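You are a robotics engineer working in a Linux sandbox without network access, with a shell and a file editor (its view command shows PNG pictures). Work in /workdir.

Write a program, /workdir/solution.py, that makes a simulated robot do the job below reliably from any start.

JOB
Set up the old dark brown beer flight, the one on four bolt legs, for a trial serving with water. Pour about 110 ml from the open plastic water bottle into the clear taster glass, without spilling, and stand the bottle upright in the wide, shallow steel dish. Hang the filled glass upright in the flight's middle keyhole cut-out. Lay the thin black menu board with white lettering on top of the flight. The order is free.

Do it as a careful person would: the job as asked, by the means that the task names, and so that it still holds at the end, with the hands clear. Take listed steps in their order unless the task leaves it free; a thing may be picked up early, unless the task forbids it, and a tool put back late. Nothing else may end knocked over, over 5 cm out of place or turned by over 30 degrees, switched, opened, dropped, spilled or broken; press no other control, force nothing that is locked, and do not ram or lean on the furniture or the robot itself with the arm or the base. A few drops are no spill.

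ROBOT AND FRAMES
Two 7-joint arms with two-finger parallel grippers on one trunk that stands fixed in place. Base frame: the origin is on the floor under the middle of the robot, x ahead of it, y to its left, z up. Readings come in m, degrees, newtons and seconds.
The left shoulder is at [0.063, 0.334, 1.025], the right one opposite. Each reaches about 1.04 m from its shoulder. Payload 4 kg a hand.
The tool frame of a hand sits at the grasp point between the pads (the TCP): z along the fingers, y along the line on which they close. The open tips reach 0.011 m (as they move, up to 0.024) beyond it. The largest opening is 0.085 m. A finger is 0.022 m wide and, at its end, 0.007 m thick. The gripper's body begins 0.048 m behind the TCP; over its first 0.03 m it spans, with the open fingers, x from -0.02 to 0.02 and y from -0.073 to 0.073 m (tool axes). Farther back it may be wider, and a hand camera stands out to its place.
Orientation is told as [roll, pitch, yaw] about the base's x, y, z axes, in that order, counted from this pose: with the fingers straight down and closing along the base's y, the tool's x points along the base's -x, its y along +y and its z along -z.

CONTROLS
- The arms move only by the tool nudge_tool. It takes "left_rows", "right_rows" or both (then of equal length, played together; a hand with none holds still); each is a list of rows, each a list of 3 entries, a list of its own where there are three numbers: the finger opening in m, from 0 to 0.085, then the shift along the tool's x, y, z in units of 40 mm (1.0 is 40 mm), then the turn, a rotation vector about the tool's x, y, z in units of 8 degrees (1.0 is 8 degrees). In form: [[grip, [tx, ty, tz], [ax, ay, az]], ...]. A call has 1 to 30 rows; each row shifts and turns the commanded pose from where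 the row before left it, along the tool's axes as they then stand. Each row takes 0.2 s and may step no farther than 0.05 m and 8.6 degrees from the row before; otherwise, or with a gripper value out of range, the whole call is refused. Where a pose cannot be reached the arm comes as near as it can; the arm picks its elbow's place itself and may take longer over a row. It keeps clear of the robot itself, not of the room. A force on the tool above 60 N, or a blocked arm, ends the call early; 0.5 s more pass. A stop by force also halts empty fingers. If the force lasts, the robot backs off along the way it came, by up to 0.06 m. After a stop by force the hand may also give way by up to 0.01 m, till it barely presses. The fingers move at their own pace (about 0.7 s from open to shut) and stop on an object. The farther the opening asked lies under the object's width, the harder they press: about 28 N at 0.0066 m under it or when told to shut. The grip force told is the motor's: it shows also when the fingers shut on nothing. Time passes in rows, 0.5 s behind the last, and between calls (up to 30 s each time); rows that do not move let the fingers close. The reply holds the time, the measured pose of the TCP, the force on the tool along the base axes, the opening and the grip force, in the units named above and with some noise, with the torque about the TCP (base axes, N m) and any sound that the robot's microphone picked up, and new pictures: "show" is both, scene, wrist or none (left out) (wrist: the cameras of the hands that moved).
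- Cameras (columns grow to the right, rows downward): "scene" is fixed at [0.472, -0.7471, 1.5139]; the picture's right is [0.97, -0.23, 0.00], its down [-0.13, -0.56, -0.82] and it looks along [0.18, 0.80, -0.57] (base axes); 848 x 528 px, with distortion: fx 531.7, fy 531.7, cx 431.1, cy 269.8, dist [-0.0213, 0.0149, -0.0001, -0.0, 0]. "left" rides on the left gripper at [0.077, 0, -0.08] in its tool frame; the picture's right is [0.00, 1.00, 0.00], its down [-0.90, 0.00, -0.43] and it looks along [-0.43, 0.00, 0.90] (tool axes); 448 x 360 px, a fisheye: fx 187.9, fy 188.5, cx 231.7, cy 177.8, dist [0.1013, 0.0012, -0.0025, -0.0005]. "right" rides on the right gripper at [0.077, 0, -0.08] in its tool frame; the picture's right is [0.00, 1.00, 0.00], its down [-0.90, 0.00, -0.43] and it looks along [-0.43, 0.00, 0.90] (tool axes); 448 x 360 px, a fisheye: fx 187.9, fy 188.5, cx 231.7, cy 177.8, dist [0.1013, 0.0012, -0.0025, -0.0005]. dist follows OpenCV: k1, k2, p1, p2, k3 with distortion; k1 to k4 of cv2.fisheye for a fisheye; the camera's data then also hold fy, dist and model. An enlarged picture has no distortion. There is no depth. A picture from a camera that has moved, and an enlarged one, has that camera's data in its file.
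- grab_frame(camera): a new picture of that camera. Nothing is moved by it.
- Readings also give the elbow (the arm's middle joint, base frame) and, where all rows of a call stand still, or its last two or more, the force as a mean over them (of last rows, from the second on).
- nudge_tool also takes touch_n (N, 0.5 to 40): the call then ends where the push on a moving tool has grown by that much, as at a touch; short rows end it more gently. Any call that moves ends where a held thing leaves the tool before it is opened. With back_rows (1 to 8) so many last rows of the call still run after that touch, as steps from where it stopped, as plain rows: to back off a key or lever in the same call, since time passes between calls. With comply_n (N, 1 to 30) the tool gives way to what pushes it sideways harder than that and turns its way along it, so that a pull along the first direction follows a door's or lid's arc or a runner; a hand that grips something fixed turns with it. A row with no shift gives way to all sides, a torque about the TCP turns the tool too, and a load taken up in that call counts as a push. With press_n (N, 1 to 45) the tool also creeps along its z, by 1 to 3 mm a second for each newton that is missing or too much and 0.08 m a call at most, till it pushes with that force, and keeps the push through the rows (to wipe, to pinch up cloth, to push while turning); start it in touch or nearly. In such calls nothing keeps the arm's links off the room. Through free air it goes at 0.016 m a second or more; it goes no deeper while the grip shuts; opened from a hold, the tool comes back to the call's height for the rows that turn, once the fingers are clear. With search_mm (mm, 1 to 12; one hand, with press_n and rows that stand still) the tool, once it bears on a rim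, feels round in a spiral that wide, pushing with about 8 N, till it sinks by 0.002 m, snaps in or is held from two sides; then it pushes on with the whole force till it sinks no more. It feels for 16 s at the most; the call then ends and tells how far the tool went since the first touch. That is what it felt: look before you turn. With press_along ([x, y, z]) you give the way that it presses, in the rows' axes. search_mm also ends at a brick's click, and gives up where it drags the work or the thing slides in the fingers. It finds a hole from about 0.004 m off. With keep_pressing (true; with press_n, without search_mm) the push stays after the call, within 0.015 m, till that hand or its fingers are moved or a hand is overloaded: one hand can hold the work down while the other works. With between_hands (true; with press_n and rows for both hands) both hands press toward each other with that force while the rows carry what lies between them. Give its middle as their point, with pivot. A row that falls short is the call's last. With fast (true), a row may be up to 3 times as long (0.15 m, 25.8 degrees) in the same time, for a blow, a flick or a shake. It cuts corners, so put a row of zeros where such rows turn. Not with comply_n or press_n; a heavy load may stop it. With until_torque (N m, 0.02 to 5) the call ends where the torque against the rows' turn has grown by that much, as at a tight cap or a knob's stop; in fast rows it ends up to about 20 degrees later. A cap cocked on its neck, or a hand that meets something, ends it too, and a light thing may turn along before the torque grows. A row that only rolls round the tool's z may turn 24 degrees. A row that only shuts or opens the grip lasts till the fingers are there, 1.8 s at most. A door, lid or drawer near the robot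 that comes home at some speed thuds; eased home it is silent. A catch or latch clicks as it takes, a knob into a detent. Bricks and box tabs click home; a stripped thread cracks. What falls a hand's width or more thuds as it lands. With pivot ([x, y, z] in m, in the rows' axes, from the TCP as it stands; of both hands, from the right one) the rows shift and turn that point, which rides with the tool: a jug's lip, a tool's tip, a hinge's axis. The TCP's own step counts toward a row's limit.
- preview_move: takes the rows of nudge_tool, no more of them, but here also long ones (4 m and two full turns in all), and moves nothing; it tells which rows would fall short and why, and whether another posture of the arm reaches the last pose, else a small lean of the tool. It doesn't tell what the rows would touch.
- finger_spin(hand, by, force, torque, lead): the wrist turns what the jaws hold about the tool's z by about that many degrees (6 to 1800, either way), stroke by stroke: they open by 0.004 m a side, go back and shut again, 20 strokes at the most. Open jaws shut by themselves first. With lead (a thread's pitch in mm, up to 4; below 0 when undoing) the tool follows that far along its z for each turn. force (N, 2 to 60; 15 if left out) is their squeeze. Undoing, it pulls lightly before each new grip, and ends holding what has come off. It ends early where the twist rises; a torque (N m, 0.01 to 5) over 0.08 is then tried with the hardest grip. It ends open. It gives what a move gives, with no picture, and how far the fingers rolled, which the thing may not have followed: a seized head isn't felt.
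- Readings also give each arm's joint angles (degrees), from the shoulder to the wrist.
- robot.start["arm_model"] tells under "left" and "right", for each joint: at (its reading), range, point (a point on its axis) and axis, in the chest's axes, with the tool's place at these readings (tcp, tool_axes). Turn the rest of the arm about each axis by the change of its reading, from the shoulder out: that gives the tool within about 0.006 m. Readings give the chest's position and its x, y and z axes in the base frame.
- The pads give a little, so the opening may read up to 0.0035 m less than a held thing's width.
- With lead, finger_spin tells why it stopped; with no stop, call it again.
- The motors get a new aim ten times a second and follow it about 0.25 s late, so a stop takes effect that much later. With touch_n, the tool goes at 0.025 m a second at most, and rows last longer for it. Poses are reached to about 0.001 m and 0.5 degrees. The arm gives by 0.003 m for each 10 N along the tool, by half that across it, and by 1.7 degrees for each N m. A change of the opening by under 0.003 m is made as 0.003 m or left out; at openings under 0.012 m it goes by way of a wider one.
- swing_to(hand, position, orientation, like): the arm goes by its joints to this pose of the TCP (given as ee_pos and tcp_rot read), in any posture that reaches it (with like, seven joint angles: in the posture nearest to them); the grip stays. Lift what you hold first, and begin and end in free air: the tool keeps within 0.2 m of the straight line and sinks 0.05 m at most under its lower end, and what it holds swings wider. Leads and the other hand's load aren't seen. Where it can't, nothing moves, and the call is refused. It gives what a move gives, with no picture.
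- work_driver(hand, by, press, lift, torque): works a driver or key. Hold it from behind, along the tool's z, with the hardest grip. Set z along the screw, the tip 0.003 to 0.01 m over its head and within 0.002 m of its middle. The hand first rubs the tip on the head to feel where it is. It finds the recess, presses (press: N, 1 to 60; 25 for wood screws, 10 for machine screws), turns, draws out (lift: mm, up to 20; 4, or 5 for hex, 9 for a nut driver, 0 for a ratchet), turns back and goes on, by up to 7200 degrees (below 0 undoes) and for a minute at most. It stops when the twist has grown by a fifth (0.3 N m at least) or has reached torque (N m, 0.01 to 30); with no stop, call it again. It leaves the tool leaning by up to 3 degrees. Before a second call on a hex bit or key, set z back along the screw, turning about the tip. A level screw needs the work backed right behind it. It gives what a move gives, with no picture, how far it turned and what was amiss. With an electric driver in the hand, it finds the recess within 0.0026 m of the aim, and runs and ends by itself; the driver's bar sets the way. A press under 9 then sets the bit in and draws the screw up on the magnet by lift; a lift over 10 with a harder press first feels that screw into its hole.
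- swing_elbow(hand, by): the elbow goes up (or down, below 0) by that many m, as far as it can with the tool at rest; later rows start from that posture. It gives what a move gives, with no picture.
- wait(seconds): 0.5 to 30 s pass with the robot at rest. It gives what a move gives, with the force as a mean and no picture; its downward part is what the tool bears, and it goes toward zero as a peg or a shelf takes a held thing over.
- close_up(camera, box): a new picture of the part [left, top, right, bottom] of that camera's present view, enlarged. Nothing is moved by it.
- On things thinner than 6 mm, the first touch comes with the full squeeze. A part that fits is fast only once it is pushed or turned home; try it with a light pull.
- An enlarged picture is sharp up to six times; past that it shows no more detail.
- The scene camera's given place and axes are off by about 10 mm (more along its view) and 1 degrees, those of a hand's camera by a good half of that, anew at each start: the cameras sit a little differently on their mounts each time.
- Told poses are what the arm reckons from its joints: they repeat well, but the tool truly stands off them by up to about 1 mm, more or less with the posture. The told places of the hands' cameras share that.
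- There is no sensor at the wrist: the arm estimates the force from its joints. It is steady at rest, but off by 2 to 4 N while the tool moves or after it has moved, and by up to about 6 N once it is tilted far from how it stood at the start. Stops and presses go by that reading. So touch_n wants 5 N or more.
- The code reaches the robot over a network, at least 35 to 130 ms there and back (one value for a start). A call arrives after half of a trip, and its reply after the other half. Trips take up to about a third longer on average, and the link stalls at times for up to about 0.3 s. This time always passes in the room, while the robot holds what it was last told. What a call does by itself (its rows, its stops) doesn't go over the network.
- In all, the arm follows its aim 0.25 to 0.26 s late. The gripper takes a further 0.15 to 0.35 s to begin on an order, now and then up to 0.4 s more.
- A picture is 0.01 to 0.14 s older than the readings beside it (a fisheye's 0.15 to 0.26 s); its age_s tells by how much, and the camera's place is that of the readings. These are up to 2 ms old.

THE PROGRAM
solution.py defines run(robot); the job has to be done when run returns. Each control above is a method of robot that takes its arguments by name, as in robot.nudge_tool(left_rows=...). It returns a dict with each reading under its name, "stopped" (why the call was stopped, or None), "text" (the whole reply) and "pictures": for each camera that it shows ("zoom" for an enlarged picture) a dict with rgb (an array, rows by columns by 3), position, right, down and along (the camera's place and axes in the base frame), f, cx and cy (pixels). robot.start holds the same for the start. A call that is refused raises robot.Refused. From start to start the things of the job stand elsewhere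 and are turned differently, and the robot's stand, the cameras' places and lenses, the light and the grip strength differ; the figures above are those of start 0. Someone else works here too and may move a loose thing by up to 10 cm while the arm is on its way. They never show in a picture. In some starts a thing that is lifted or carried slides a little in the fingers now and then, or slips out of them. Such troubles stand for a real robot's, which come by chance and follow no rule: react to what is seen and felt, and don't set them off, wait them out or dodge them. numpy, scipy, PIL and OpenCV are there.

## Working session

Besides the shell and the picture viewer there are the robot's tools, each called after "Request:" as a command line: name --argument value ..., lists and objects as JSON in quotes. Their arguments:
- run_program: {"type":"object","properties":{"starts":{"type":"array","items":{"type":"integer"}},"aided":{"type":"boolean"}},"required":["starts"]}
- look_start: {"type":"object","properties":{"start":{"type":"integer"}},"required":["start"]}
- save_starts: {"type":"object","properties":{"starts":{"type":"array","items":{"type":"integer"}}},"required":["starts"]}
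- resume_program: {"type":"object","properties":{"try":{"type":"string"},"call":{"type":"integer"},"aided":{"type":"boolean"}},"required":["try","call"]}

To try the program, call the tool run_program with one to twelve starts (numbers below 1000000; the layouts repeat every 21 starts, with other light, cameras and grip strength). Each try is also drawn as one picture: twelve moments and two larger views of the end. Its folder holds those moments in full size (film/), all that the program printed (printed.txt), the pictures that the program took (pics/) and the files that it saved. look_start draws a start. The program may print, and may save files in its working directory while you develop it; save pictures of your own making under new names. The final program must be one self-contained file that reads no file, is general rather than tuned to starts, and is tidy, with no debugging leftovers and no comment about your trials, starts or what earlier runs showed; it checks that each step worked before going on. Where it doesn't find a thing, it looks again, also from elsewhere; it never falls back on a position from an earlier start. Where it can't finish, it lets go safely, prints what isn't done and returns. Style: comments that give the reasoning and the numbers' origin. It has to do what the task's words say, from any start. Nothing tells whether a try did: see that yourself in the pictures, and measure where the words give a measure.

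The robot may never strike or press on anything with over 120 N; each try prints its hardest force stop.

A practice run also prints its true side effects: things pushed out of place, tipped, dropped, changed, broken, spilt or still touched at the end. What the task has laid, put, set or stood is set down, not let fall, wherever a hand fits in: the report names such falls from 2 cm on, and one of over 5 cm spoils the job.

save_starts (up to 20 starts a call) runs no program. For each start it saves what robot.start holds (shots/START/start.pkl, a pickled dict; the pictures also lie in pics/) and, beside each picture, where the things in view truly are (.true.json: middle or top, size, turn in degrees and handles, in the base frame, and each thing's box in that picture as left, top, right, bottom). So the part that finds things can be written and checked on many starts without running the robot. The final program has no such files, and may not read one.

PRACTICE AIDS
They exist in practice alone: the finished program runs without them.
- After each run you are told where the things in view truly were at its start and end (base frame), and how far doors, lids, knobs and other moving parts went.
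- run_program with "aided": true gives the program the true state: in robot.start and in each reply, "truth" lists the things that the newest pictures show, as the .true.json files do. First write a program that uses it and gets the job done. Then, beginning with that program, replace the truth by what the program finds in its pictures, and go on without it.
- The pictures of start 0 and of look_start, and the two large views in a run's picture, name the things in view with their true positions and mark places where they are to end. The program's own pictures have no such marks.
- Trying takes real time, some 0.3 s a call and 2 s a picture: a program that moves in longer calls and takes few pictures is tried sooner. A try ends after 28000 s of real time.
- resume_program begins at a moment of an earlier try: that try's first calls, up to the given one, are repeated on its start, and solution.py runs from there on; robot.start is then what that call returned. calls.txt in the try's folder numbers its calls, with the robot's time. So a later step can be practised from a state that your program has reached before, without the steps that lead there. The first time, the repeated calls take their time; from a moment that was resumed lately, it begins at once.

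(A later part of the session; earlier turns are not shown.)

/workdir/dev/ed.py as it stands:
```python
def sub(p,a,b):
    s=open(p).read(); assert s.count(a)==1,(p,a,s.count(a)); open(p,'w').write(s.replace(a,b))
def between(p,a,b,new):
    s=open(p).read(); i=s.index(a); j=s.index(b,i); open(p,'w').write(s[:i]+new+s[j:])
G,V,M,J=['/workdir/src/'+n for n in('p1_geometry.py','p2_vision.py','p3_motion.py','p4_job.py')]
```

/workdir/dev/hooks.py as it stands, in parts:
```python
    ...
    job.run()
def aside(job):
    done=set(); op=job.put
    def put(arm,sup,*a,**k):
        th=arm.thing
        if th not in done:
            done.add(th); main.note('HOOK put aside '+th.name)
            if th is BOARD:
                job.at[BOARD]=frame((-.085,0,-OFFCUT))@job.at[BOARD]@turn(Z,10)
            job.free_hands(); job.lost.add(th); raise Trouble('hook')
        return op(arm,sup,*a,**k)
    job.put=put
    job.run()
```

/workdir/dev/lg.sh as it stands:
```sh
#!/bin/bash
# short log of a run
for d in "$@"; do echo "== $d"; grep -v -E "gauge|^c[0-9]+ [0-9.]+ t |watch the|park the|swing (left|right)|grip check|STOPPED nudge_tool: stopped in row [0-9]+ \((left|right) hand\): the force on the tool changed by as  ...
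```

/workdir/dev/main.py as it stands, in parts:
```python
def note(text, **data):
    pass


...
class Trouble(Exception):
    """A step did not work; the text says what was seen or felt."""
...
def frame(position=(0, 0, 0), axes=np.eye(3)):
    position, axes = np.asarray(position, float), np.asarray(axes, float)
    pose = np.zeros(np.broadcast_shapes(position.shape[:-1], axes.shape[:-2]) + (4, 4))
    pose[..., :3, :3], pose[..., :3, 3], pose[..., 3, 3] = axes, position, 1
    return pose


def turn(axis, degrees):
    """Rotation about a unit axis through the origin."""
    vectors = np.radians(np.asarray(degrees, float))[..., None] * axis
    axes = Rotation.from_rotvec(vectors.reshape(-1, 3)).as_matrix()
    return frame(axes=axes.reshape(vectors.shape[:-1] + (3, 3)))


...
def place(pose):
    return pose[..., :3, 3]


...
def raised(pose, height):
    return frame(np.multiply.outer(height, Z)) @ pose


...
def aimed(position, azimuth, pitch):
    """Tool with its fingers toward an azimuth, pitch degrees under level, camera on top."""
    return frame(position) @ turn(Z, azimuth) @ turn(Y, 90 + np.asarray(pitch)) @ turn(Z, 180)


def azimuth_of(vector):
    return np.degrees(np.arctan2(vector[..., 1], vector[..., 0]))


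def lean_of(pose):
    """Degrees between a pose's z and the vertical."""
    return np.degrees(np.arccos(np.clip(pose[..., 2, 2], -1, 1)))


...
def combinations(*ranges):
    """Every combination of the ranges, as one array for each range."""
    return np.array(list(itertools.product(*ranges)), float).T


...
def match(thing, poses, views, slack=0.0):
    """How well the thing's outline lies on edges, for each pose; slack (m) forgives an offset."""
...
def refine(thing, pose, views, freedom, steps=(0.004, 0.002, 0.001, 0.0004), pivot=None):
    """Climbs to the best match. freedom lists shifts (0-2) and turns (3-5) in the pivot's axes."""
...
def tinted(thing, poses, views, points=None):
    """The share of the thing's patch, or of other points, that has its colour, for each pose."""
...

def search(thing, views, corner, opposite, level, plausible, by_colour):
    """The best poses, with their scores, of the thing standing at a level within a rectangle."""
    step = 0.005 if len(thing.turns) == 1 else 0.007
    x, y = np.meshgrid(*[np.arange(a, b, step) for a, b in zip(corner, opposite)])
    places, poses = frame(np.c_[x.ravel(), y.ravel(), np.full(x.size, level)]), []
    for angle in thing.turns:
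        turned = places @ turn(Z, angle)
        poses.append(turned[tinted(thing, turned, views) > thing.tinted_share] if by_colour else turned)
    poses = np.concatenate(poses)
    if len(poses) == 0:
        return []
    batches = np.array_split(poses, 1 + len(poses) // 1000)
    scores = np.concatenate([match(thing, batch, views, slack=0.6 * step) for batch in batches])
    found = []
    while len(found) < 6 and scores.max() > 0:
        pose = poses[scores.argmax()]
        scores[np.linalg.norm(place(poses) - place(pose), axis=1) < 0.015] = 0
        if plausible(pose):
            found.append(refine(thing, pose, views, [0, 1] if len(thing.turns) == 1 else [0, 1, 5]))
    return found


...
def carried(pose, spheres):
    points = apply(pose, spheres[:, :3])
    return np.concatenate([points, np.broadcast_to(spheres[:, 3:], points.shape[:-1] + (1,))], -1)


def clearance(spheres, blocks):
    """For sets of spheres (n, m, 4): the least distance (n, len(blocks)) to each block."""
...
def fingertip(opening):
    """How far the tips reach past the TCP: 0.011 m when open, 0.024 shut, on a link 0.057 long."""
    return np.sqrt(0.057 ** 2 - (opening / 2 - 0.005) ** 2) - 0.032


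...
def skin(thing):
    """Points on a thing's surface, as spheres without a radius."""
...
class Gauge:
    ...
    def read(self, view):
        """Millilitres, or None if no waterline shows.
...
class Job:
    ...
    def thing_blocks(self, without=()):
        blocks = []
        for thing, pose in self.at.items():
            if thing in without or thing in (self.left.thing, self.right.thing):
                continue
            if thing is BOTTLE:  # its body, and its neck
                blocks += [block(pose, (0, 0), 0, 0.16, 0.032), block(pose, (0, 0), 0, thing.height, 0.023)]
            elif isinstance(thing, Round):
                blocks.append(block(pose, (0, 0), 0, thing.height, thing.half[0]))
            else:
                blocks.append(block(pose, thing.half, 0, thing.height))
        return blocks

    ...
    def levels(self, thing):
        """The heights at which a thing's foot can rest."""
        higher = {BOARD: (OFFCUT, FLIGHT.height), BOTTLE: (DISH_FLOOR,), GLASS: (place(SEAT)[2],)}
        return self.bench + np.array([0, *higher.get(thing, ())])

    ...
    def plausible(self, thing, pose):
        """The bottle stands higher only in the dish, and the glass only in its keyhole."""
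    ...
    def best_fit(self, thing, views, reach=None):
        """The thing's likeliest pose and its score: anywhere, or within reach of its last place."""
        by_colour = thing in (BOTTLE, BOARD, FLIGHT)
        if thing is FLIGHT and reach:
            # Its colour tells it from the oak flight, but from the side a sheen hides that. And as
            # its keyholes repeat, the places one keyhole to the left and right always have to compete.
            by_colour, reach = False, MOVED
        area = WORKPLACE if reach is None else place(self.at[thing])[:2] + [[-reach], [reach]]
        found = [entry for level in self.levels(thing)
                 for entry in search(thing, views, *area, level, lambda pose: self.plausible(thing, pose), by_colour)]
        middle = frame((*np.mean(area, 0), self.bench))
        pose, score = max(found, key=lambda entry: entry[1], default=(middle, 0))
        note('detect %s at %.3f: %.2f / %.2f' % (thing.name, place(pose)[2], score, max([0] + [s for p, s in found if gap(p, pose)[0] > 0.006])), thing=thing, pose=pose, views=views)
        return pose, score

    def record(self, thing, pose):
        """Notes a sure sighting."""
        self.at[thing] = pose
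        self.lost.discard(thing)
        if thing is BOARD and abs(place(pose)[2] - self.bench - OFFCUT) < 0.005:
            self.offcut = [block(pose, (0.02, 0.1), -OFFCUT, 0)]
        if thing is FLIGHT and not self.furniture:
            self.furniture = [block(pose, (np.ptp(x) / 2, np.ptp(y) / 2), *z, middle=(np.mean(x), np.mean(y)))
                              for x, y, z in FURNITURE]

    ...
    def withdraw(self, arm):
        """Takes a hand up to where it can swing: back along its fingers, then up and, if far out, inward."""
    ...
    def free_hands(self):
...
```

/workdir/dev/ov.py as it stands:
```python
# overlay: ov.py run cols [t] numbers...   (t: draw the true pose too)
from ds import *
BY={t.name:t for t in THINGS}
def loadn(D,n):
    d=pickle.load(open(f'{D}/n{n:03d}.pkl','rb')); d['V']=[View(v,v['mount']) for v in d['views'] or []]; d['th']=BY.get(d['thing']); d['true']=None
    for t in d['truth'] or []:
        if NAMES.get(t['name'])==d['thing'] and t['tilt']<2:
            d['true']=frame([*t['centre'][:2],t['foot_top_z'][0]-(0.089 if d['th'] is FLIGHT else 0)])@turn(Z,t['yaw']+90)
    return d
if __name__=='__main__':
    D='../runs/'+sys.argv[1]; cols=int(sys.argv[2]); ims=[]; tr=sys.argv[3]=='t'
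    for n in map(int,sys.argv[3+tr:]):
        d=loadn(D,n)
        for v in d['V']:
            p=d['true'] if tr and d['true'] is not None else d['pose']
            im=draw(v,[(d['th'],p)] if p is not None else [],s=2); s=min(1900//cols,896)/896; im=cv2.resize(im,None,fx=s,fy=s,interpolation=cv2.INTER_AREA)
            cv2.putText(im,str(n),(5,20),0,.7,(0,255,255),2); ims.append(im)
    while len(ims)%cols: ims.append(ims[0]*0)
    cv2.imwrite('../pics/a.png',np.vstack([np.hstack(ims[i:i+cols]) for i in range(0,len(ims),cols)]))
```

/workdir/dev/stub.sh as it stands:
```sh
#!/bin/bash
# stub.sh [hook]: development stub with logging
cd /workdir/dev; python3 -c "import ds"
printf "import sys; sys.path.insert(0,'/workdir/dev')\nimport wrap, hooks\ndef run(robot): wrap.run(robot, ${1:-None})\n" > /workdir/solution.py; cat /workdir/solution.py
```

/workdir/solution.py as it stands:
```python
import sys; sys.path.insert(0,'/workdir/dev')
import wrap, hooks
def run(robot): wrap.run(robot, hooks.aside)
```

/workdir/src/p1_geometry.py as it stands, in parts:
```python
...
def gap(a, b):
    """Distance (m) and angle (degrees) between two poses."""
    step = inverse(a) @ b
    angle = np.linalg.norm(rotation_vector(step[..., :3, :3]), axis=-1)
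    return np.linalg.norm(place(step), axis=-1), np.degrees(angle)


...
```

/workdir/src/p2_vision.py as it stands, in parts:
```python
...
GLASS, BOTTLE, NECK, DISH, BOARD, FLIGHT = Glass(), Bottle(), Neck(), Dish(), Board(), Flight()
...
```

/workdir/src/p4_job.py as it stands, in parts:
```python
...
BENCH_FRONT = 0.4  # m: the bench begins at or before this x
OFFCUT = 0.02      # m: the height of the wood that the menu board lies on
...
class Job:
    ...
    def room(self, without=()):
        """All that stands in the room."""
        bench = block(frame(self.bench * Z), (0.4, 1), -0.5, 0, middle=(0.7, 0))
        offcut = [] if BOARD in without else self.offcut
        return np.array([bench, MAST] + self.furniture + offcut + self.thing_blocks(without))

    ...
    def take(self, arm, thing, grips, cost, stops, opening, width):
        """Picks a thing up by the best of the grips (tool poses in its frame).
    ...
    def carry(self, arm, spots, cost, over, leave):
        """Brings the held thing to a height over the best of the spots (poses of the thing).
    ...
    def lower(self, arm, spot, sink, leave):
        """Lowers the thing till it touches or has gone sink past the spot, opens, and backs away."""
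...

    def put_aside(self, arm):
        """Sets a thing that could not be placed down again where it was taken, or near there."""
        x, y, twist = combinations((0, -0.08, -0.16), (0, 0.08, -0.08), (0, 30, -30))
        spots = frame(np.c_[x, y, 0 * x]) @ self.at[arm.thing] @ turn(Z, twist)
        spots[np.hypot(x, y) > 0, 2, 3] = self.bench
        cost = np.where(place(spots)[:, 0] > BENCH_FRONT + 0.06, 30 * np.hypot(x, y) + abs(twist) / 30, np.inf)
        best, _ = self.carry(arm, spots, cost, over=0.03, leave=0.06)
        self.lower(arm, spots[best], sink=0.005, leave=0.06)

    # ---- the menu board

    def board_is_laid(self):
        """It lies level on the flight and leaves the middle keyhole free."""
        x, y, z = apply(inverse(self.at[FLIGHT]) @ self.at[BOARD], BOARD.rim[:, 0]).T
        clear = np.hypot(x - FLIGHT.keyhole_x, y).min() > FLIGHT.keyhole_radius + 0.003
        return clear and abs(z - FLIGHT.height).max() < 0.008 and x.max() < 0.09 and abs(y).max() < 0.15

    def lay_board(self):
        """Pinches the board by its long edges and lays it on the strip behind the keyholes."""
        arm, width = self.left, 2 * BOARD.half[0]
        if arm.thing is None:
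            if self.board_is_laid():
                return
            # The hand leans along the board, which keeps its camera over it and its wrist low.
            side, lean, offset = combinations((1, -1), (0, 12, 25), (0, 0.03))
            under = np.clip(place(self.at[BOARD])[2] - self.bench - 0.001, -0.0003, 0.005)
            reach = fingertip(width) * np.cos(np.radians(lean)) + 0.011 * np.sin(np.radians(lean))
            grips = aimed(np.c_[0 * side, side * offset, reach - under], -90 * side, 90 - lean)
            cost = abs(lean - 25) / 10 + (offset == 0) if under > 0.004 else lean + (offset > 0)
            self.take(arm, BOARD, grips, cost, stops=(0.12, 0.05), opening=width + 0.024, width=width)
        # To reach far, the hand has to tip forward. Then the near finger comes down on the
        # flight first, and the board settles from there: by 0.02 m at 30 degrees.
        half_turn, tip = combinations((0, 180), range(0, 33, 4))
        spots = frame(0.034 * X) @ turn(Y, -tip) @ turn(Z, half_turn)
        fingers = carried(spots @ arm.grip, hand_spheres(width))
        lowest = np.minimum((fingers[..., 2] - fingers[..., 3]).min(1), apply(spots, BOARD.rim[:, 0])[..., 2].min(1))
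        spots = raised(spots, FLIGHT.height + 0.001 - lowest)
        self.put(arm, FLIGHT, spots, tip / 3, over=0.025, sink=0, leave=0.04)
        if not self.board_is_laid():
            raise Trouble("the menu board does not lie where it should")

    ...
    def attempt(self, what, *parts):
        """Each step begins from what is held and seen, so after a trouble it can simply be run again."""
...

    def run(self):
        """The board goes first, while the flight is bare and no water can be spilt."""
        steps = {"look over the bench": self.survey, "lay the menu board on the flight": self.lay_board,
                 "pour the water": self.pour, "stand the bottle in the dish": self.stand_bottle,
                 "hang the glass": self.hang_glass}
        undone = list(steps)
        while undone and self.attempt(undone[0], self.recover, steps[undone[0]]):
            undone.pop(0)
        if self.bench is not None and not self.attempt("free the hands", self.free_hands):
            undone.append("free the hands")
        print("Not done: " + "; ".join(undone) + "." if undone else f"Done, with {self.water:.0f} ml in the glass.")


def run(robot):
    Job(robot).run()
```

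```bash
cd /workdir/dev; ./lg.sh 022_start9 | cut -c1-150 | head -60; ./lg.sh 022_start2 | cut -c1-150 | sed -n 6,75p
```

```text
== 022_start9
c26 41.3 bench 0.8596
c26 41.3 [1] detect flight at 0.860: 0.83 / 0.47 err [-1.4 0.6 -0.4] tilt 0
c26 41.3 [2] detect dish at 0.860: 1.11 / 0.00 err [-1. 0. -0.4] tilt 0
c26 41.3 [3] detect bottle at 0.860: 0.69 / 0.08 err [-0.4 0.6 0.1] tilt 0
c26 41.3 [4] detect menu board at 0.880: 1.73 / 1.31 err [-0.6 0.6 -0.4] tilt 0
c26 41.3 [5] detect glass at 0.860: 0.66 / 0.29 err [-1.6 2. -0.9] tilt 0
c27 74.7 take the menu board: 10 of 12, cost 0.7
c27 74.7 grip az -90 pitch 65 
c31 84.1 [6] detect menu board at 0.880: 2.30 / 1.71 err [-0.8 0.5 -0.4] tilt 0
c34 86.8 [7] detect menu board at 0.880: 2.31 / 1.61 err [-0.5 0.8 -0.4] tilt 0
c36 90.5 width 0.0499 force 23.8
c37 92.3 HOOK put aside menu board
c37 92.3 put the menu board down: 28 of 243, cost 6.9
c37 92.3 put spot 1 level 0.07 swerve 0.00 az -50 lean 0
c40 100.6 down: aim 0.0087 real 0.0087 force [2.1, -1.0, 1.3]
c41 102.0 down: aim 0.0087 real 0.0087 force [1.8, -1.4, 0.6]
c44 108.2 Trouble while trying to lay the menu board on the flight: hook.
c44 108.2 look for the menu board: 71 of 117, cost 0.5
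c48 113.2 look for the menu board: 71 of 117, cost 2.5
c54 128.4 look for the menu board: 71 of 117, cost 3.3
c58 133.0 [8] detect menu board at 0.860: 1.15 / 1.03 err [ -0.2 -0.3 -11.4] tilt 8
c58 133.0 take the menu board: 7 of 12, cost 4.7
c58 133.0 grip az -51 pitch 90 
c62 146.3 [9] detect menu board at 0.860: 1.33 / 1.23 err [ -0.8 2.6 -11.4] tilt 8
c65 148.9 [10] detect menu board at 0.880: 1.36 / 1.26 err [ 8.4 -12.7 8.6] tilt 8
c65 148.9 Trouble while trying to lay the menu board on the flight: the menu board is no longer where it was.
c66 151.9 look for the menu board: 71 of 117, cost 0.6
c70 157.5 look for the menu board: 71 of 117, cost 1.2
c74 162.0 look for the menu board: 71 of 117, cost 3.3
c80 176.6 [11] detect menu board at 0.860: 1.31 / 1.08 err [ -0.8 -0.1 -11.4] tilt 8
c80 176.6 take the menu board: 7 of 12, cost 4.4
c80 176.6 grip az -51 pitch 90 
c84 189.8 [12] detect menu board at 0.860: 1.34 / 1.26 err [ -0.8 2.5 -11.4] tilt 8
c87 192.5 [13] detect menu board at 0.880: 1.41 / 1.26 err [ 8.4 -12.5 8.6] tilt 8
c87 192.5 Trouble while trying to lay the menu board on the flight: the menu board is no longer where it was.
c88 195.4 look for the menu board: 71 of 117, cost 0.6
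c92 201.7 look for the menu board: 71 of 117, cost 2.5
c98 216.1 look for the menu board: 71 of 117, cost 3.3
c102 220.7 [14] detect menu board at 0.860: 1.07 / 1.00 err [ -0.4 -0. -11.4] tilt 8
c102 220.7 take the menu board: 7 of 12, cost 4.6
c102 220.7 grip az -51 pitch 90 
c106 234.3 [15] detect menu board at 0.860: 1.36 / 1.20 err [ -0.7 2.4 -11.4] tilt 8
c109 237.0 [16] detect menu board at 0.880: 1.37 / 1.28 err [ 8. -12.3 8.6] tilt 8
c109 237.0 Trouble while trying to lay the menu board on the flight: the menu board is no longer where it was.
c140 277.9 bench 0.8592
c140 277.9 [17] detect flight at 0.859: 0.80 / 0.48 err [-1.4 0.4 -0.8] tilt 0
c140 277.9 [18] detect dish at 0.859: 1.23 / 0.00 err [-1. 0. -0.8] tilt 0
c140 277.9 [19] detect bottle at 0.859: 0.78 / 0.00 err [-0.6 0.4 -0.3] tilt 0
c140 277.9 [20] detect menu board at 0.879: 1.04 / 0.99 err [-1.3 0.2 8.2] tilt 8
c140 277.9 [21] detect glass at 0.859: 0.66 / 0.36 err [-0.6 1.6 -1.3] tilt 0
c142 311.4 take the menu board: 7 of 12, cost 0.3
c142 311.4 grip az -50 pitch 65 
c146 319.4 [22] detect menu board at 0.859: 1.33 / 1.32 err [ 0. 1.4 -11.8] tilt 8
c146 319.4 Trouble while trying to lay the menu board on the flight: the menu board is no longer where it was.
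c147 321.9 look for the menu board: 70 of 117, cost 0.6
c151 326.5 look for the menu board: 70 of 117, cost 2.5
c157 340.0 look for the menu board: 70 of 117, cost 3.7
c161 344.1 [23] detect menu board at 0.859: 1.11 / 1.02 err [ -0.4 0.2 -11.8] tilt 8
c161 344.1 take the menu board: 7 of 12, cost 4.5
c26 44.5 [4] detect menu board at 0.879: 1.78 / 1.23 err [ 0.4 0.4 -0.7] tilt 0
c26 44.5 [5] detect glass at 0.859: 0.55 / 0.24 err [ 0. 0.6 -1.2] tilt 0
c27 77.9 take the menu board: 7 of 12, cost 1.2
c27 77.9 grip az -90 pitch 65 
c31 87.2 [6] detect menu board at 0.879: 2.59 / 2.03 err [-1.2 1.3 -0.7] tilt 0
c34 89.9 [7] detect menu board at 0.879: 2.56 / 1.82 err [-1.2 0.8 -0.7] tilt 0
c36 93.5 width 0.0499 force 36.5
c37 95.2 HOOK put aside menu board
c37 95.2 put the menu board down: 29 of 243, cost 6.9
c37 95.2 put spot 1 level 0.07 swerve 0.00 az -50 lean 0
c40 103.4 down: aim 0.0085 real 0.0085 force [-1.6, 1.1, 1.4]
c41 104.8 down: aim 0.0085 real 0.0085 force [-1.0, 0.9, 0.9]
c44 111.2 Trouble while trying to lay the menu board on the flight: hook.
c44 111.2 look for the menu board: 70 of 117, cost 0.5
c48 118.3 look for the menu board: 70 of 117, cost 1.7
c54 129.9 look for the menu board: 70 of 117, cost 2.0
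c58 134.6 [8] detect menu board at 0.879: 1.36 / 1.33 err [-1.4 0.1 9.3] tilt 8
c58 134.6 take the menu board: 8 of 12, cost 0.3
c58 134.6 grip az -49 pitch 65 
c62 143.8 [9] detect menu board at 0.859: 1.50 / 1.45 err [ -0.2 0.4 -10.7] tilt 8
c62 143.8 Trouble while trying to lay the menu board on the flight: the menu board is no longer where it was.
c63 146.3 look for the menu board: 70 of 117, cost 0.5
c67 150.7 look for the menu board: 70 of 117, cost 1.0
c71 155.1 look for the menu board: 70 of 117, cost 2.4
c77 169.5 [10] detect menu board at 0.859: 1.33 / 1.23 err [ -0.8 -1.1 -10.7] tilt 8
c77 169.5 take the menu board: 8 of 12, cost 3.1
c77 169.5 grip az 129 pitch 90 
c81 178.8 [11] detect menu board at 0.879: 1.49 / 1.34 err [ 2. -1.7 9.3] tilt 8
c81 178.8 Trouble while trying to lay the menu board on the flight: the menu board is no longer where it was.
c82 181.3 look for the menu board: 70 of 117, cost 0.6
c86 186.7 look for the menu board: 70 of 117, cost 1.9
c92 200.5 look for the menu board: 70 of 117, cost 3.6
c98 214.0 [12] detect menu board at 0.879: 1.23 / 1.01 err [-1.2 0.2 9.3] tilt 8
c98 214.0 take the menu board: 8 of 12, cost 0.8
c98 214.0 grip az -50 pitch 65 
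c102 227.2 [13] detect menu board at 0.859: 1.55 / 1.47 err [ -0. 0.7 -10.7] tilt 8
c102 227.2 Trouble while trying to lay the menu board on the flight: the menu board is no longer where it was.
c133 267.2 bench 0.8565
c133 267.2 [14] detect flight at 0.857: 0.76 / 0.42 err [-0.6 0.4 -3.5] tilt 0
c133 267.2 [15] detect dish at 0.857: 1.14 / 0.00 err [-0.4 -1.6 -3.5] tilt 0
c133 267.2 [16] detect bottle at 0.857: 0.84 / 0.12 err [ 1. -1. -3.] tilt 0
c133 267.2 [17] detect menu board at 0.877: 1.11 / 1.06 err [-1.4 -1.3 6.5] tilt 8
c133 267.2 [18] detect glass at 0.857: 0.57 / 0.22 err [-1.4 0.2 -4. ] tilt 0
c135 300.7 take the menu board: 8 of 12, cost 0.2
c135 300.7 grip az -49 pitch 65 
c139 307.9 [19] detect menu board at 0.877: 1.55 / 1.45 err [-0. -3.5 6.5] tilt 8
c142 310.4 [20] detect menu board at 0.877: 1.49 / 1.28 err [ 2.7 -6.7 6.5] tilt 8
c144 314.2 width 0.0348 force 0.2
c145 316.0 Trouble while trying to lay the menu board on the flight: the fingers did not close on the menu board.
c146 319.0 look for the menu board: 70 of 117, cost 0.5
c150 324.1 look for the menu board: 70 of 117, cost 1.5
c156 336.9 look for the menu board: 70 of 117, cost 1.8
c160 342.1 [21] detect menu board at 0.877: 1.10 / 1.10 err [-2.9 0.3 6.5] tilt 8
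c160 342.1 take the menu board: 7 of 12, cost 1.1
c160 342.1 grip az -45 pitch 65 
c166 357.5 [22] detect menu board at 0.857: 1.52 / 1.46 err [ -0.9 0.8 -13.5] tilt 8
c166 357.5 Trouble while trying to lay the menu board on the flight: the menu board is no longer where it was.
c167 360.0 look for the menu board: 71 of 117, cost 0.6
c171 363.5 look for the menu board: 71 of 117, cost 1.1
c175 369.2 look for the menu board: 71 of 117, cost 1.7
c181 384.2 [23] detect menu board at 0.857: 1.08 / 1.02 err [ -2. -0.5 -13.5] tilt 8
c181 384.2 take the menu board: 7 of 12, cost 3.4
c181 384.2 grip az -48 pitch 90 
c185 397.8 [24] detect menu board at 0.857: 1.46 / 1.34 err [ -1.6 2.5 -13.5] tilt 8
c188 400.4 [25] detect menu board at 0.877: 1.47 / 1.31 err [ 8.4 -12.2 6.5] tilt 8
c188 400.4 Trouble while trying to lay the menu board on the flight: the menu board is no longer where it was.
c189 403.2 look for the menu board: 70 of 117, cost 0.6
c193 408.8 look for the menu board: 70 of 117, cost 1.0
c197 412.9 look for the menu board: 70 of 117, cost 2.2
c203 427.5 [26] detect menu board at 0.857: 1.29 / 1.19 err [ -1.1 -1.1 -13.5] tilt 8
```

View /workdir/runs/022_start9/film.png

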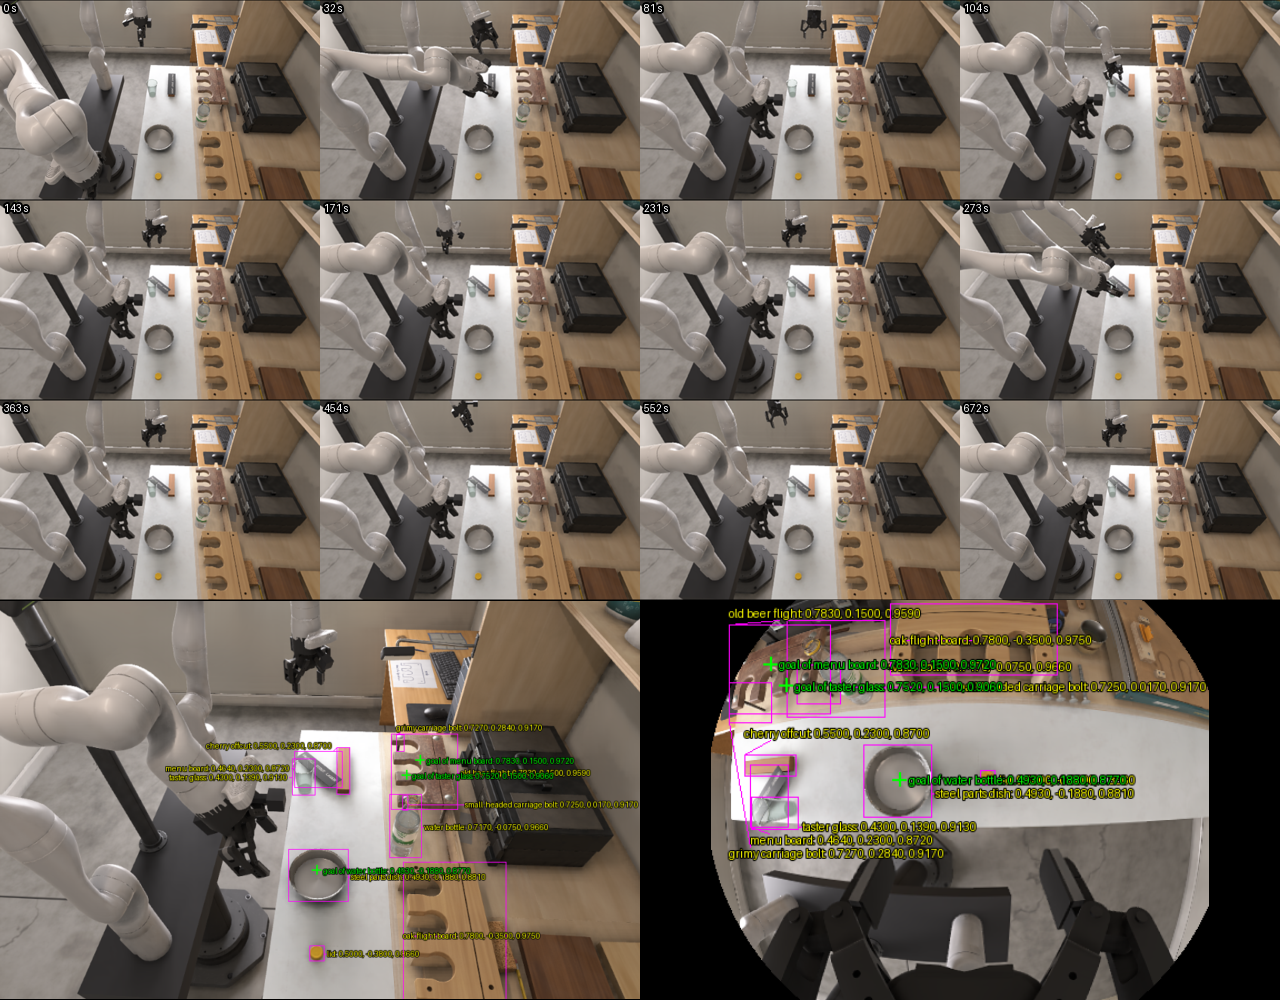

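```bash
cd /workdir/runs; for d in 01[4-9]_* 02*; do [ -f $d/log.txt ] || continue; grep -E "in hand|left the tool|slipped" $d/log.txt | python3 -c "
import sys,re
for l in sys.stdin:
    m=re.search(r'shift \[([^\]]*)\] turn ([0-9.]+)',l)
    if 'NOT SEEN' in l or 'left the tool' in l and 'STOPPED' in l or (m and (sum(float(x)**2 for x in m.group(1).split())**.5>4.5 or float(m.group(2))>5)): print('$d',l[:110].strip())
"; done; sed -n 28,45p 018_start12/log.txt | cut -c1-200
```

```text
015_start0 c172 239.9 [55] in hand bottle score 0.66 shift [ 9.7 -0.  -6.6] turn 1.7 width 0.0595 pos [ 0.5308 -0.2767  0
016_start1 c84 176.4 [18] in hand bottle score 0.34 shift [-0.9 -0.   5.4] turn 2.3 width 0.0581 pos [0.4807 0.1125 1.008
016_start2 c39 95.5 [8] in hand menu board score 1.02 shift [-2.9 -0.   4.5] turn 2.9 width 0.0499 pos [0.5992 0.1811 0.9
016_start2 c47 111.0 [10] in hand menu board score 0.50 shift [-2.9 -0.   8.8] turn 3.5 width 0.0499 pos [0.8693 0.0988 1
017_start17 c88 193.2 [18] in hand bottle score 0.24 shift [-1.5 -1.   4.4] turn 3.1 width 0.0608 pos [ 0.317  -0.2394  0.
017_start4 c88 187.3 [18] in hand bottle score 0.28 shift [ 9.1  3.  -1.5] turn 10.4 width 0.0580 pos [ 0.2219 -0.09    0
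017_start9 c178 268.8 [53] in hand bottle score 0.52 shift [-8.6 -3.   3.5] turn 1.9 width 0.0587 pos [ 0.49   -0.1838  0
018_start10 c73 164.9 [14] in hand bottle shift [ 1.   1.  -4.9] turn 0.0 width 0.0600 pos [ 0.6306 -0.0029  1.0144] err [
018_start12 c37 94.2 STOPPED nudge_tool: stopped in row 6 (left hand): the held thing left the tool; the commanded pose is
018_start12 c93 203.9 [17] in hand bottle shift [-0.7 -1.8  4.8] turn 0.0 width 0.0600 pos [0.6305 0.1019 1.0102] err [ 1.
018_start12 c183 280.0 [55] in hand bottle shift [-6.7  0.1 -5.3] turn 2.0 width 0.0580 pos [ 0.5212 -0.186   0.9365] err
018_start5 c76 169.4 [14] in hand bottle shift [ 0.   0.1 -5.2] turn 0.0 width 0.0588 pos [ 0.49   -0.0637  1.0138] err [
019_start11 c214 330.8 [63] in hand bottle shift [-4.3  1.7 -1.6] turn 1.0 width 0.0585 pos [ 0.5081 -0.1342  0.9382] err
019_start11 c259 420.5 [72] in hand glass shift [-3.5  0.6  3. ] turn 0.6 width 0.0659 pos [0.7536 0.1502 0.995 ] err [0.9
021_start11 c136 277.2 [20] in hand bottle shift [-8.  -0.9  1. ] turn 1.5 width 0.0585 pos [0.5446 0.0538 1.0039] err [-0
021_start3 c136 286.7 [20] in hand bottle shift [3.5 1.5 7.3] turn 1.0 width 0.0597 pos [ 0.5443 -0.0127  1.0132] err [2.
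021_start3 c159 313.0 [26] in hand bottle shift [-1.9 -2.2 -5.7] turn 2.5 width 0.0597 pos [0.3531 0.0242 0.9501] err [0.
022_start2 c293 612.9 [41] in hand bottle shift [ 0.4 -0.9  4.5] turn 0.5 width 0.0600 pos [0.4825 0.0514 1.0088] err [ 3
022_start2 c421 765.9 [83] in hand bottle shift [-1.4 -0.9  5. ] turn 1.0 width 0.0588 pos [ 0.5188 -0.1959  0.9352] err
c48 122.7 swing left 6 off [-0. -0. -1.  0.  0. -0. -0.]
c51 125.7 [9] detect menu board at 0.881: 2.15 / 1.68 pos [0.5524 0.2316 0.8808] err [ 0.4 -0.4  0.8] tilt 0
c54 128.1 [10] detect menu board at 0.881: 2.06 / 1.66 pos [0.552  0.2309 0.8808] err [ 0.  -1.1  0.8] tilt 0
c56 131.8 width 0.0500 force 43.9
c57 133.5 grip check width 0.0500
c57 133.5 put the menu board down: 19 of 162, cost 12.3
c57 133.5 put spot 5 level 0.14 swerve 0.00 az -54 lean 20
c58 140.6 watch the flight: 33 of 117, cost 0.1
c58 140.6 watch the flight: 31 of 117, cost 2.3
c58 140.6 route cost 0.0; watch az 20 pitch 45 at [0.61 0.09 1.17] cost 0.8
c59 144.3 swing right 6 off [-1.  0. -1. -0.  1.  1. -0.]
c62 146.2 [11] detect flight at 0.861: 0.71 / 0.50 pos [0.782  0.15   0.8608] err [-1.   0.   0.8] tilt 0
c65 152.3 down: short 0.0005 push [-0.6 -0.1  0.6] joints [  1.2  54.   -1.2  37.2 -25.   70.2  97.6]
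c65 152.3 grip check width 0.0500
c69 156.5 [12] detect menu board at 0.970: 1.14 / 0.90 pos [0.8176 0.1503 0.9698] err [ 0.6 -0.7  0.8] tilt 0
c69 156.5 park the hand: 18 of 18, cost 0.4
c70 159.7 swing right 6 off [ 0. -0. -0.  0.  0. -0.  0.]
c71 161.7 park the hand: 7 of 18, cost 0.5
```

```bash
cd /workdir/dev; python3 - <<'EOF'
from ed import *
between(V,'def search(thing','    poses = np.concatenate(poses)\n','''def search(thing, views, corner, opposite, rest, plausible, by_colour):
    """The best poses, with their scores, within a rectangle. rest is a pose that gives the height and lean."""
    step = 0.005 if len(thing.turns) == 1 else 0.007
    x, y = np.meshgrid(*[np.arange(a, b, step) for a, b in zip(corner, opposite)])
    places, poses = frame(np.c_[x.ravel(), y.ravel(), np.full(x.size, place(rest)[2])]), []
    for angle in thing.turns:
        turned = places @ turn(Z, angle) @ frame(axes=rest[:3, :3])
        poses.append(turned[tinted(thing, turned, views) > thing.tinted_share] if by_colour else turned)
''')
sub(J,'''        found = [entry for level in self.levels(thing)
                 for entry in search(thing, views, *area, level, lambda pose: self.plausible(thing, pose), by_colour)]
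        middle = frame((*np.mean(area, 0), self.bench))
        pose, score = max(found, key=lambda entry: entry[1], default=(middle, 0))
''','''        # It takes views from several sides to tell a thing's height and lean.
        rests = [self.at[thing]] if len(views) == 1 else frame(np.outer(self.levels(thing), Z))
        found = [entry for rest in rests
                 for entry in search(thing, views, *area, rest, lambda pose: self.plausible(thing, pose), by_colour)]
        middle = frame((*np.mean(area, 0), self.bench))
        pose, score = max(found, key=lambda entry: entry[1], default=(middle, 0))
        if thing is BOARD and len(views) > 1:  # after a slip it may lean on something
            leaning, better = refine(BOARD, pose, views, range(6), steps=(0.008, 0.004, 0.002, 0.001, 0.0004))
            if better > 1.2 * score and lean_of(leaning) > 3:
                pose, score = leaning, better
''')
sub(J,'''        if isinstance(thing, Round):
            pose = frame(place(pose), before[:3, :3])
        elif gap(before, pose)[1] > 90:  # the board looks the same after half a turn
            pose = pose @ turn(Z, 180)
''','')
sub(J,'''        if thing is BOARD and abs(place(pose)[2] - self.bench - OFFCUT) < 0.005:''','''        if thing is BOARD and not self.offcut and abs(place(pose)[2] - self.bench - OFFCUT) < 0.005:''')
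EOF
python3 -c "import ds"; cat > t24.py <<'EOF'
from ov import *
import re
for D in sorted(glob.glob('../runs/022_start*')):
    for f in sorted(glob.glob(D+'/n*.pkl')):
        n=int(f[-7:-4]); d=loadn(D,n)
        if d['thing']!='menu board' or len(d['V'])<2: continue
        t=[t for t in d['truth'] or [] if t['name']=='menu board']
        t0=time.time(); s0=match(BOARD,d['pose'][None],d['V'])[0]
        p,s=refine(BOARD,d['pose'],d['V'],range(6),steps=(0.008,0.004,0.002,0.001,0.0004))
        print(D[-7:],n,len(d['V']),'%.2f -> %.2f lean %.1f'%(s0,s,lean_of(p)),'true tilt',t and t[0]['tilt'],t and ((place(p)+.001*Z-t[0]['centre'])*1000).round(1),'%.1fs'%(time.time()-t0))
for D in sorted(glob.glob('../runs/021_start*')):
    for f in sorted(glob.glob(D+'/n*.pkl'))[:12]:
        n=int(f[-7:-4]); d=loadn(D,n)
        if d['thing']!='menu board': continue
        if not d['V']: d['V']=loadn(D,n-3)['V']
        if len(d['V'])<2: continue
        t=[t for t in d['truth'] or [] if t['name']=='menu board']
        t0=time.time(); s0=match(BOARD,d['pose'][None],d['V'])[0]
        p,s=refine(BOARD,d['pose'],d['V'],range(6),steps=(0.008,0.004,0.002,0.001,0.0004))
        print(D[-7:],n,len(d['V']),'%.2f -> %.2f lean %.1f'%(s0,s,lean_of(p)),'true tilt',t and t[0]['tilt'],t and ((place(p)+.001*Z-t[0]['centre'])*1000).round(1),'%.1fs'%(time.time()-t0))
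EOF
python3 t24.py
```

```text
start16 8 3 1.41 -> 1.74 lean 6.6 true tilt 8 [-0.2 -0.6  1.8] 0.3s
start16 11 3 1.30 -> 1.74 lean 9.9 true tilt 8 [-0.1 -0.7  0.3] 0.4s
start16 13 3 1.13 -> 1.76 lean 7.9 true tilt 8 [ 0.1 -0.6  0.5] 0.3s
start16 21 3 1.26 -> 1.67 lean 9.0 true tilt 8 [-0.1 -1.1  0.8] 0.3s
start16 23 3 1.35 -> 1.82 lean 8.0 true tilt 8 [-0.1 -1.1  0.6] 0.4s
start16 25 3 1.30 -> 1.75 lean 9.9 true tilt 8 [-0.1 -1.   0.1] 0.3s
_start2 8 3 1.36 -> 1.84 lean 7.0 true tilt 8 [ 0.1 -0.1 -0.2] 0.3s
_start2 10 3 1.33 -> 1.82 lean 8.7 true tilt 8 [-0.8  0.5  1.2] 0.4s
_start2 12 3 1.23 -> 1.81 lean 8.9 true tilt 8 [0.4 0.1 0.5] 0.3s
_start2 21 3 1.10 -> 1.79 lean 8.4 true tilt 8 [ 0.3 -0.8 -2.4] 0.4s
_start2 23 3 1.08 -> 1.66 lean 8.0 true tilt 8 [-0.6  0.7 -3.1] 0.3s
_start2 26 3 1.29 -> 1.79 lean 8.5 true tilt 8 [-0.9  1.  -2. ] 0.4s
_start9 8 3 1.15 -> 1.67 lean 8.0 true tilt 8 [-0.5  0.5 -1.4] 0.3s
_start9 11 3 1.31 -> 1.73 lean 8.4 true tilt 8 [-0.4  0.9 -2.4] 0.3s
_start9 14 3 1.07 -> 1.64 lean 8.3 true tilt 8 [-0.7  0.4 -1.1] 0.3s
_start9 23 3 1.11 -> 1.63 lean 8.1 true tilt 8 [-0.5  0.4 -1.8] 0.3s
_start9 26 3 1.28 -> 1.73 lean 8.9 true tilt 8 [-0.7  0.7 -2.1] 0.4s
_start9 29 3 1.30 -> 1.72 lean 8.5 true tilt 8 [-0.3  0.6 -1.8] 0.4s
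_start9 37 3 1.14 -> 1.67 lean 7.5 true tilt 8 [-0.4  0.7  0.1] 0.3s
_start9 40 3 1.22 -> 1.73 lean 7.5 true tilt 8 [-0.3  0.6  0.1] 0.4s
_start9 43 3 1.16 -> 1.66 lean 8.8 true tilt 8 [-0.8  0.8 -0. ] 0.3s
start11 4 10 1.70 -> 1.76 lean 1.4 true tilt 0 [ 1.3  0.4 -2.1] 0.8s
start11 7 3 1.80 -> 1.84 lean 1.8 true tilt 0 [ 0.9 -0.2 -0.9] 0.3s
start15 4 10 1.66 -> 1.67 lean 1.7 true tilt 0 [ 1.4  0.  -0.7] 0.8s
start15 7 3 1.91 -> 1.92 lean 1.0 true tilt 0 [ 1.2 -0.  -0.9] 0.3s
_start3 4 10 1.89 -> 1.89 lean 1.9 true tilt 0 [0.  0.6 0.9] 0.8s
_start3 7 3 2.08 -> 2.08 lean 0.7 true tilt 0 [-0.2  0.3  1.1] 0.3s
_start7 4 10 1.98 -> 1.99 lean 0.5 true tilt 0 [ 0.  -0.6 -0.9] 0.7s
_start7 9 10 1.97 -> 1.98 lean 0.9 true tilt 0 [-0.4 -1.  -1.4] 0.8s
```

```bash
cd /workdir/dev; python3 - <<'EOF'
from ed import *
sub(J,"better > 1.2 * score","better > 1.12 * score")
between(J,'            # The hand leans along the board, which','            self.take(arm, BOARD','''            # The hand leans along the board, which keeps its camera over it and its wrist low. The
            # tips go 5 mm under the board; only if it lies flat on something they end just over that.
            side, lean, offset, under = combinations((1, -1), (0, 12, 25), (0, 0.03, -0.03), (0.005, -0.0003))
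            reach = fingertip(width) * np.cos(np.radians(lean)) + 0.011 * np.sin(np.radians(lean))
            grips = aimed(np.c_[0 * side, side * offset, reach - under], -90 * side, 90 - lean)
            cost = np.where(under > 0, (25 - lean) / 10 + (0.03 - offset) / 0.03, 30 + lean + (offset != 0))
''')
between(J,'    def put_aside(self, arm):','    # ---- the menu board','''    def put_aside(self, arm):
        """Sets a thing that could not be placed down again where it was taken, or on the bench near there."""
        x, y = combinations((0, -0.08, -0.16), (0, 0.08, -0.08))
        spots = frame(np.c_[x, y, 0 * x]) @ self.at[arm.thing]
        spots[1:] = frame(np.c_[place(spots)[1:, :2], np.full(len(x) - 1, self.bench)]) @ turn(Z, azimuth_of(spots[0, :3, 0]))
        usable = clearance(carried(raised(spots, 0.012), skin(arm.thing)), self.room()).min(1) > 0.008
        usable &= place(spots)[:, 0] > BENCH_FRONT + 0.06
        usable[0] = True
        best, _ = self.carry(arm, spots, np.where(usable, 30 * np.hypot(x, y), np.inf), over=0.03, leave=0.06)
        self.lower(arm, spots[best], sink=0.005, leave=0.06)

''')
between(J,'    def run(self):\n','def run(robot):','''    def run(self):
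        """The board goes first, while the flight is bare and no water can be spilt."""
        look, pour = "look over the bench", "pour the water"
        steps = [(look, self.survey, None), ("lay the menu board on the flight", self.lay_board, look),
                 (pour, self.pour, look), ("stand the bottle in the dish", self.stand_bottle, pour),
                 ("hang the glass", self.hang_glass, pour)]
        undone = [what for what, _, _ in steps]
        for what, step, needed in 2 * steps:  # in a second round, what was in the way may have gone
            if what not in undone or needed in undone:
                continue
            if self.attempt(what, self.recover, step):
                undone.remove(what)
            if self.bench is not None and not self.attempt("free the hands", self.free_hands):
                undone.append("free the hands")
                break
        print("Not done: " + "; ".join(undone) + "." if undone else f"Done, with {self.water:.0f} ml in the glass.")


''')
EOF
grep -n "def free_hands" -A10 ../src/p4_job.py
```

```text
646:    def free_hands(self):
647-        for arm in (self.left, self.right):
648-            if arm.holding:
649-                self.put_aside(arm)
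650-            elif arm.thing is not None:
651-                self.release(arm)
652-        for arm in (self.left, self.right):
653-            self.withdraw(arm)
654-
655-    def run(self):
656-        """The board goes first, while the flight is bare and no water can be spilt."""
```

```bash
cd /workdir/dev; python3 - <<'EOF'
from ed import *
between(J,'        for what, step, needed in 2 * steps:','        print("Not done','''        for what, step, needed in 2 * steps:  # in a second round, what was in the way may have gone
            if what in undone and needed not in undone:
                if self.attempt(what, self.recover, step):
                    undone.remove(what)
                elif not self.attempt("free the hands", self.free_hands):
                    break
        if not self.attempt("free the hands", self.free_hands):
            undone.append("free the hands")
''')
sub(J,'''        for arm in (self.left, self.right):
            self.withdraw(arm)

    def run''','''        if self.bench is not None:  # before that is known, the hands have not come down
            for arm in (self.left, self.right):
                self.withdraw(arm)

    def run''')
s=open('hooks.py').read()
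s=s[:s.index('def aside')]+'''def aside(job):
    done=set(); op=job.put
    mode=int(abs(job.readings['right_joint angles'][0]*1000))%2
    def put(arm,sup,*a,**k):
        th=arm.thing
        if th not in done and (th is BOARD or ALL):
            done.add(th); main.note('HOOK put aside '+th.name)
            if th is BOARD:
                job.at[BOARD]=frame((-.085,0,-OFFCUT))@job.at[BOARD]@turn(Z,TW)
            job.free_hands(); job.lost.add(th); raise Trouble('hook')
        return op(arm,sup,*a,**k)
    job.put=put
    job.run()
def board_only(tw):
    def hook(job):
        global ALL,TW
        ALL,TW=False,tw
        job.pour=job.stand_bottle=job.hang_glass=lambda:None
        aside(job)
    return hook
'''
open('hooks.py','w').write(s)
EOF
./stub.sh "hooks.board_only(40)"; python3 plan_test.py q 0 1 2 9
```

```text
import sys; sys.path.insert(0,'/workdir/dev')
import wrap, hooks
def run(robot): wrap.run(robot, hooks.board_only(40))
0 ok 10s 28/36 0.7 | 14/162 12.3 | 37/117 0.1 | 35/117 2.2 | 24/80 2.7 | 15/144 1.1 | 22/68 0.6 | 84/9792 1.9 | 39/171 1.0 | 17/117 0.2 | 14/117 4.4 | 36/60 1.1 | 70/117 2.3 | 12/117 0.1 | 12/117 4.4
1 ok 11s 24/36 2.9 | 7/162 15.4 | 25/117 0.1 | 23/117 2.8 | 40/80 1.4 | 52/144 5.2 | 32/68 0.8 | 88/9792 6.0 | 91/171 1.8 | 16/117 0.2 | 13/117 4.4 | 43/60 1.4 | 82/117 2.0 | 8/117 0.1 | 8/117 4.3
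2 ok 7s 20/36 1.4 | 7/162 15.4 | 28/117 0.1 | 26/117 2.8 | 45/80 1.5 | 65/144 0.8 | 32/68 0.7 | 88/9792 1.5 | 76/171 1.2 | 24/117 0.1 | 24/117 4.4 | 44/60 1.3 | 84/117 2.1 | 8/117 0.1 | 8/117 4.3
9 ok 7s 32/36 0.8 | 26/162 12.3 | 33/117 0.1 | 31/117 2.2 | 55/80 2.0 | 58/144 0.9 | 28/68 0.8 | 59/9792 2.2 | 52/171 1.2 | 25/117 0.1 | 24/117 4.4 | 39/60 1.6 | 83/117 2.0 | 8/117 0.2 | 8/117 4.4
```

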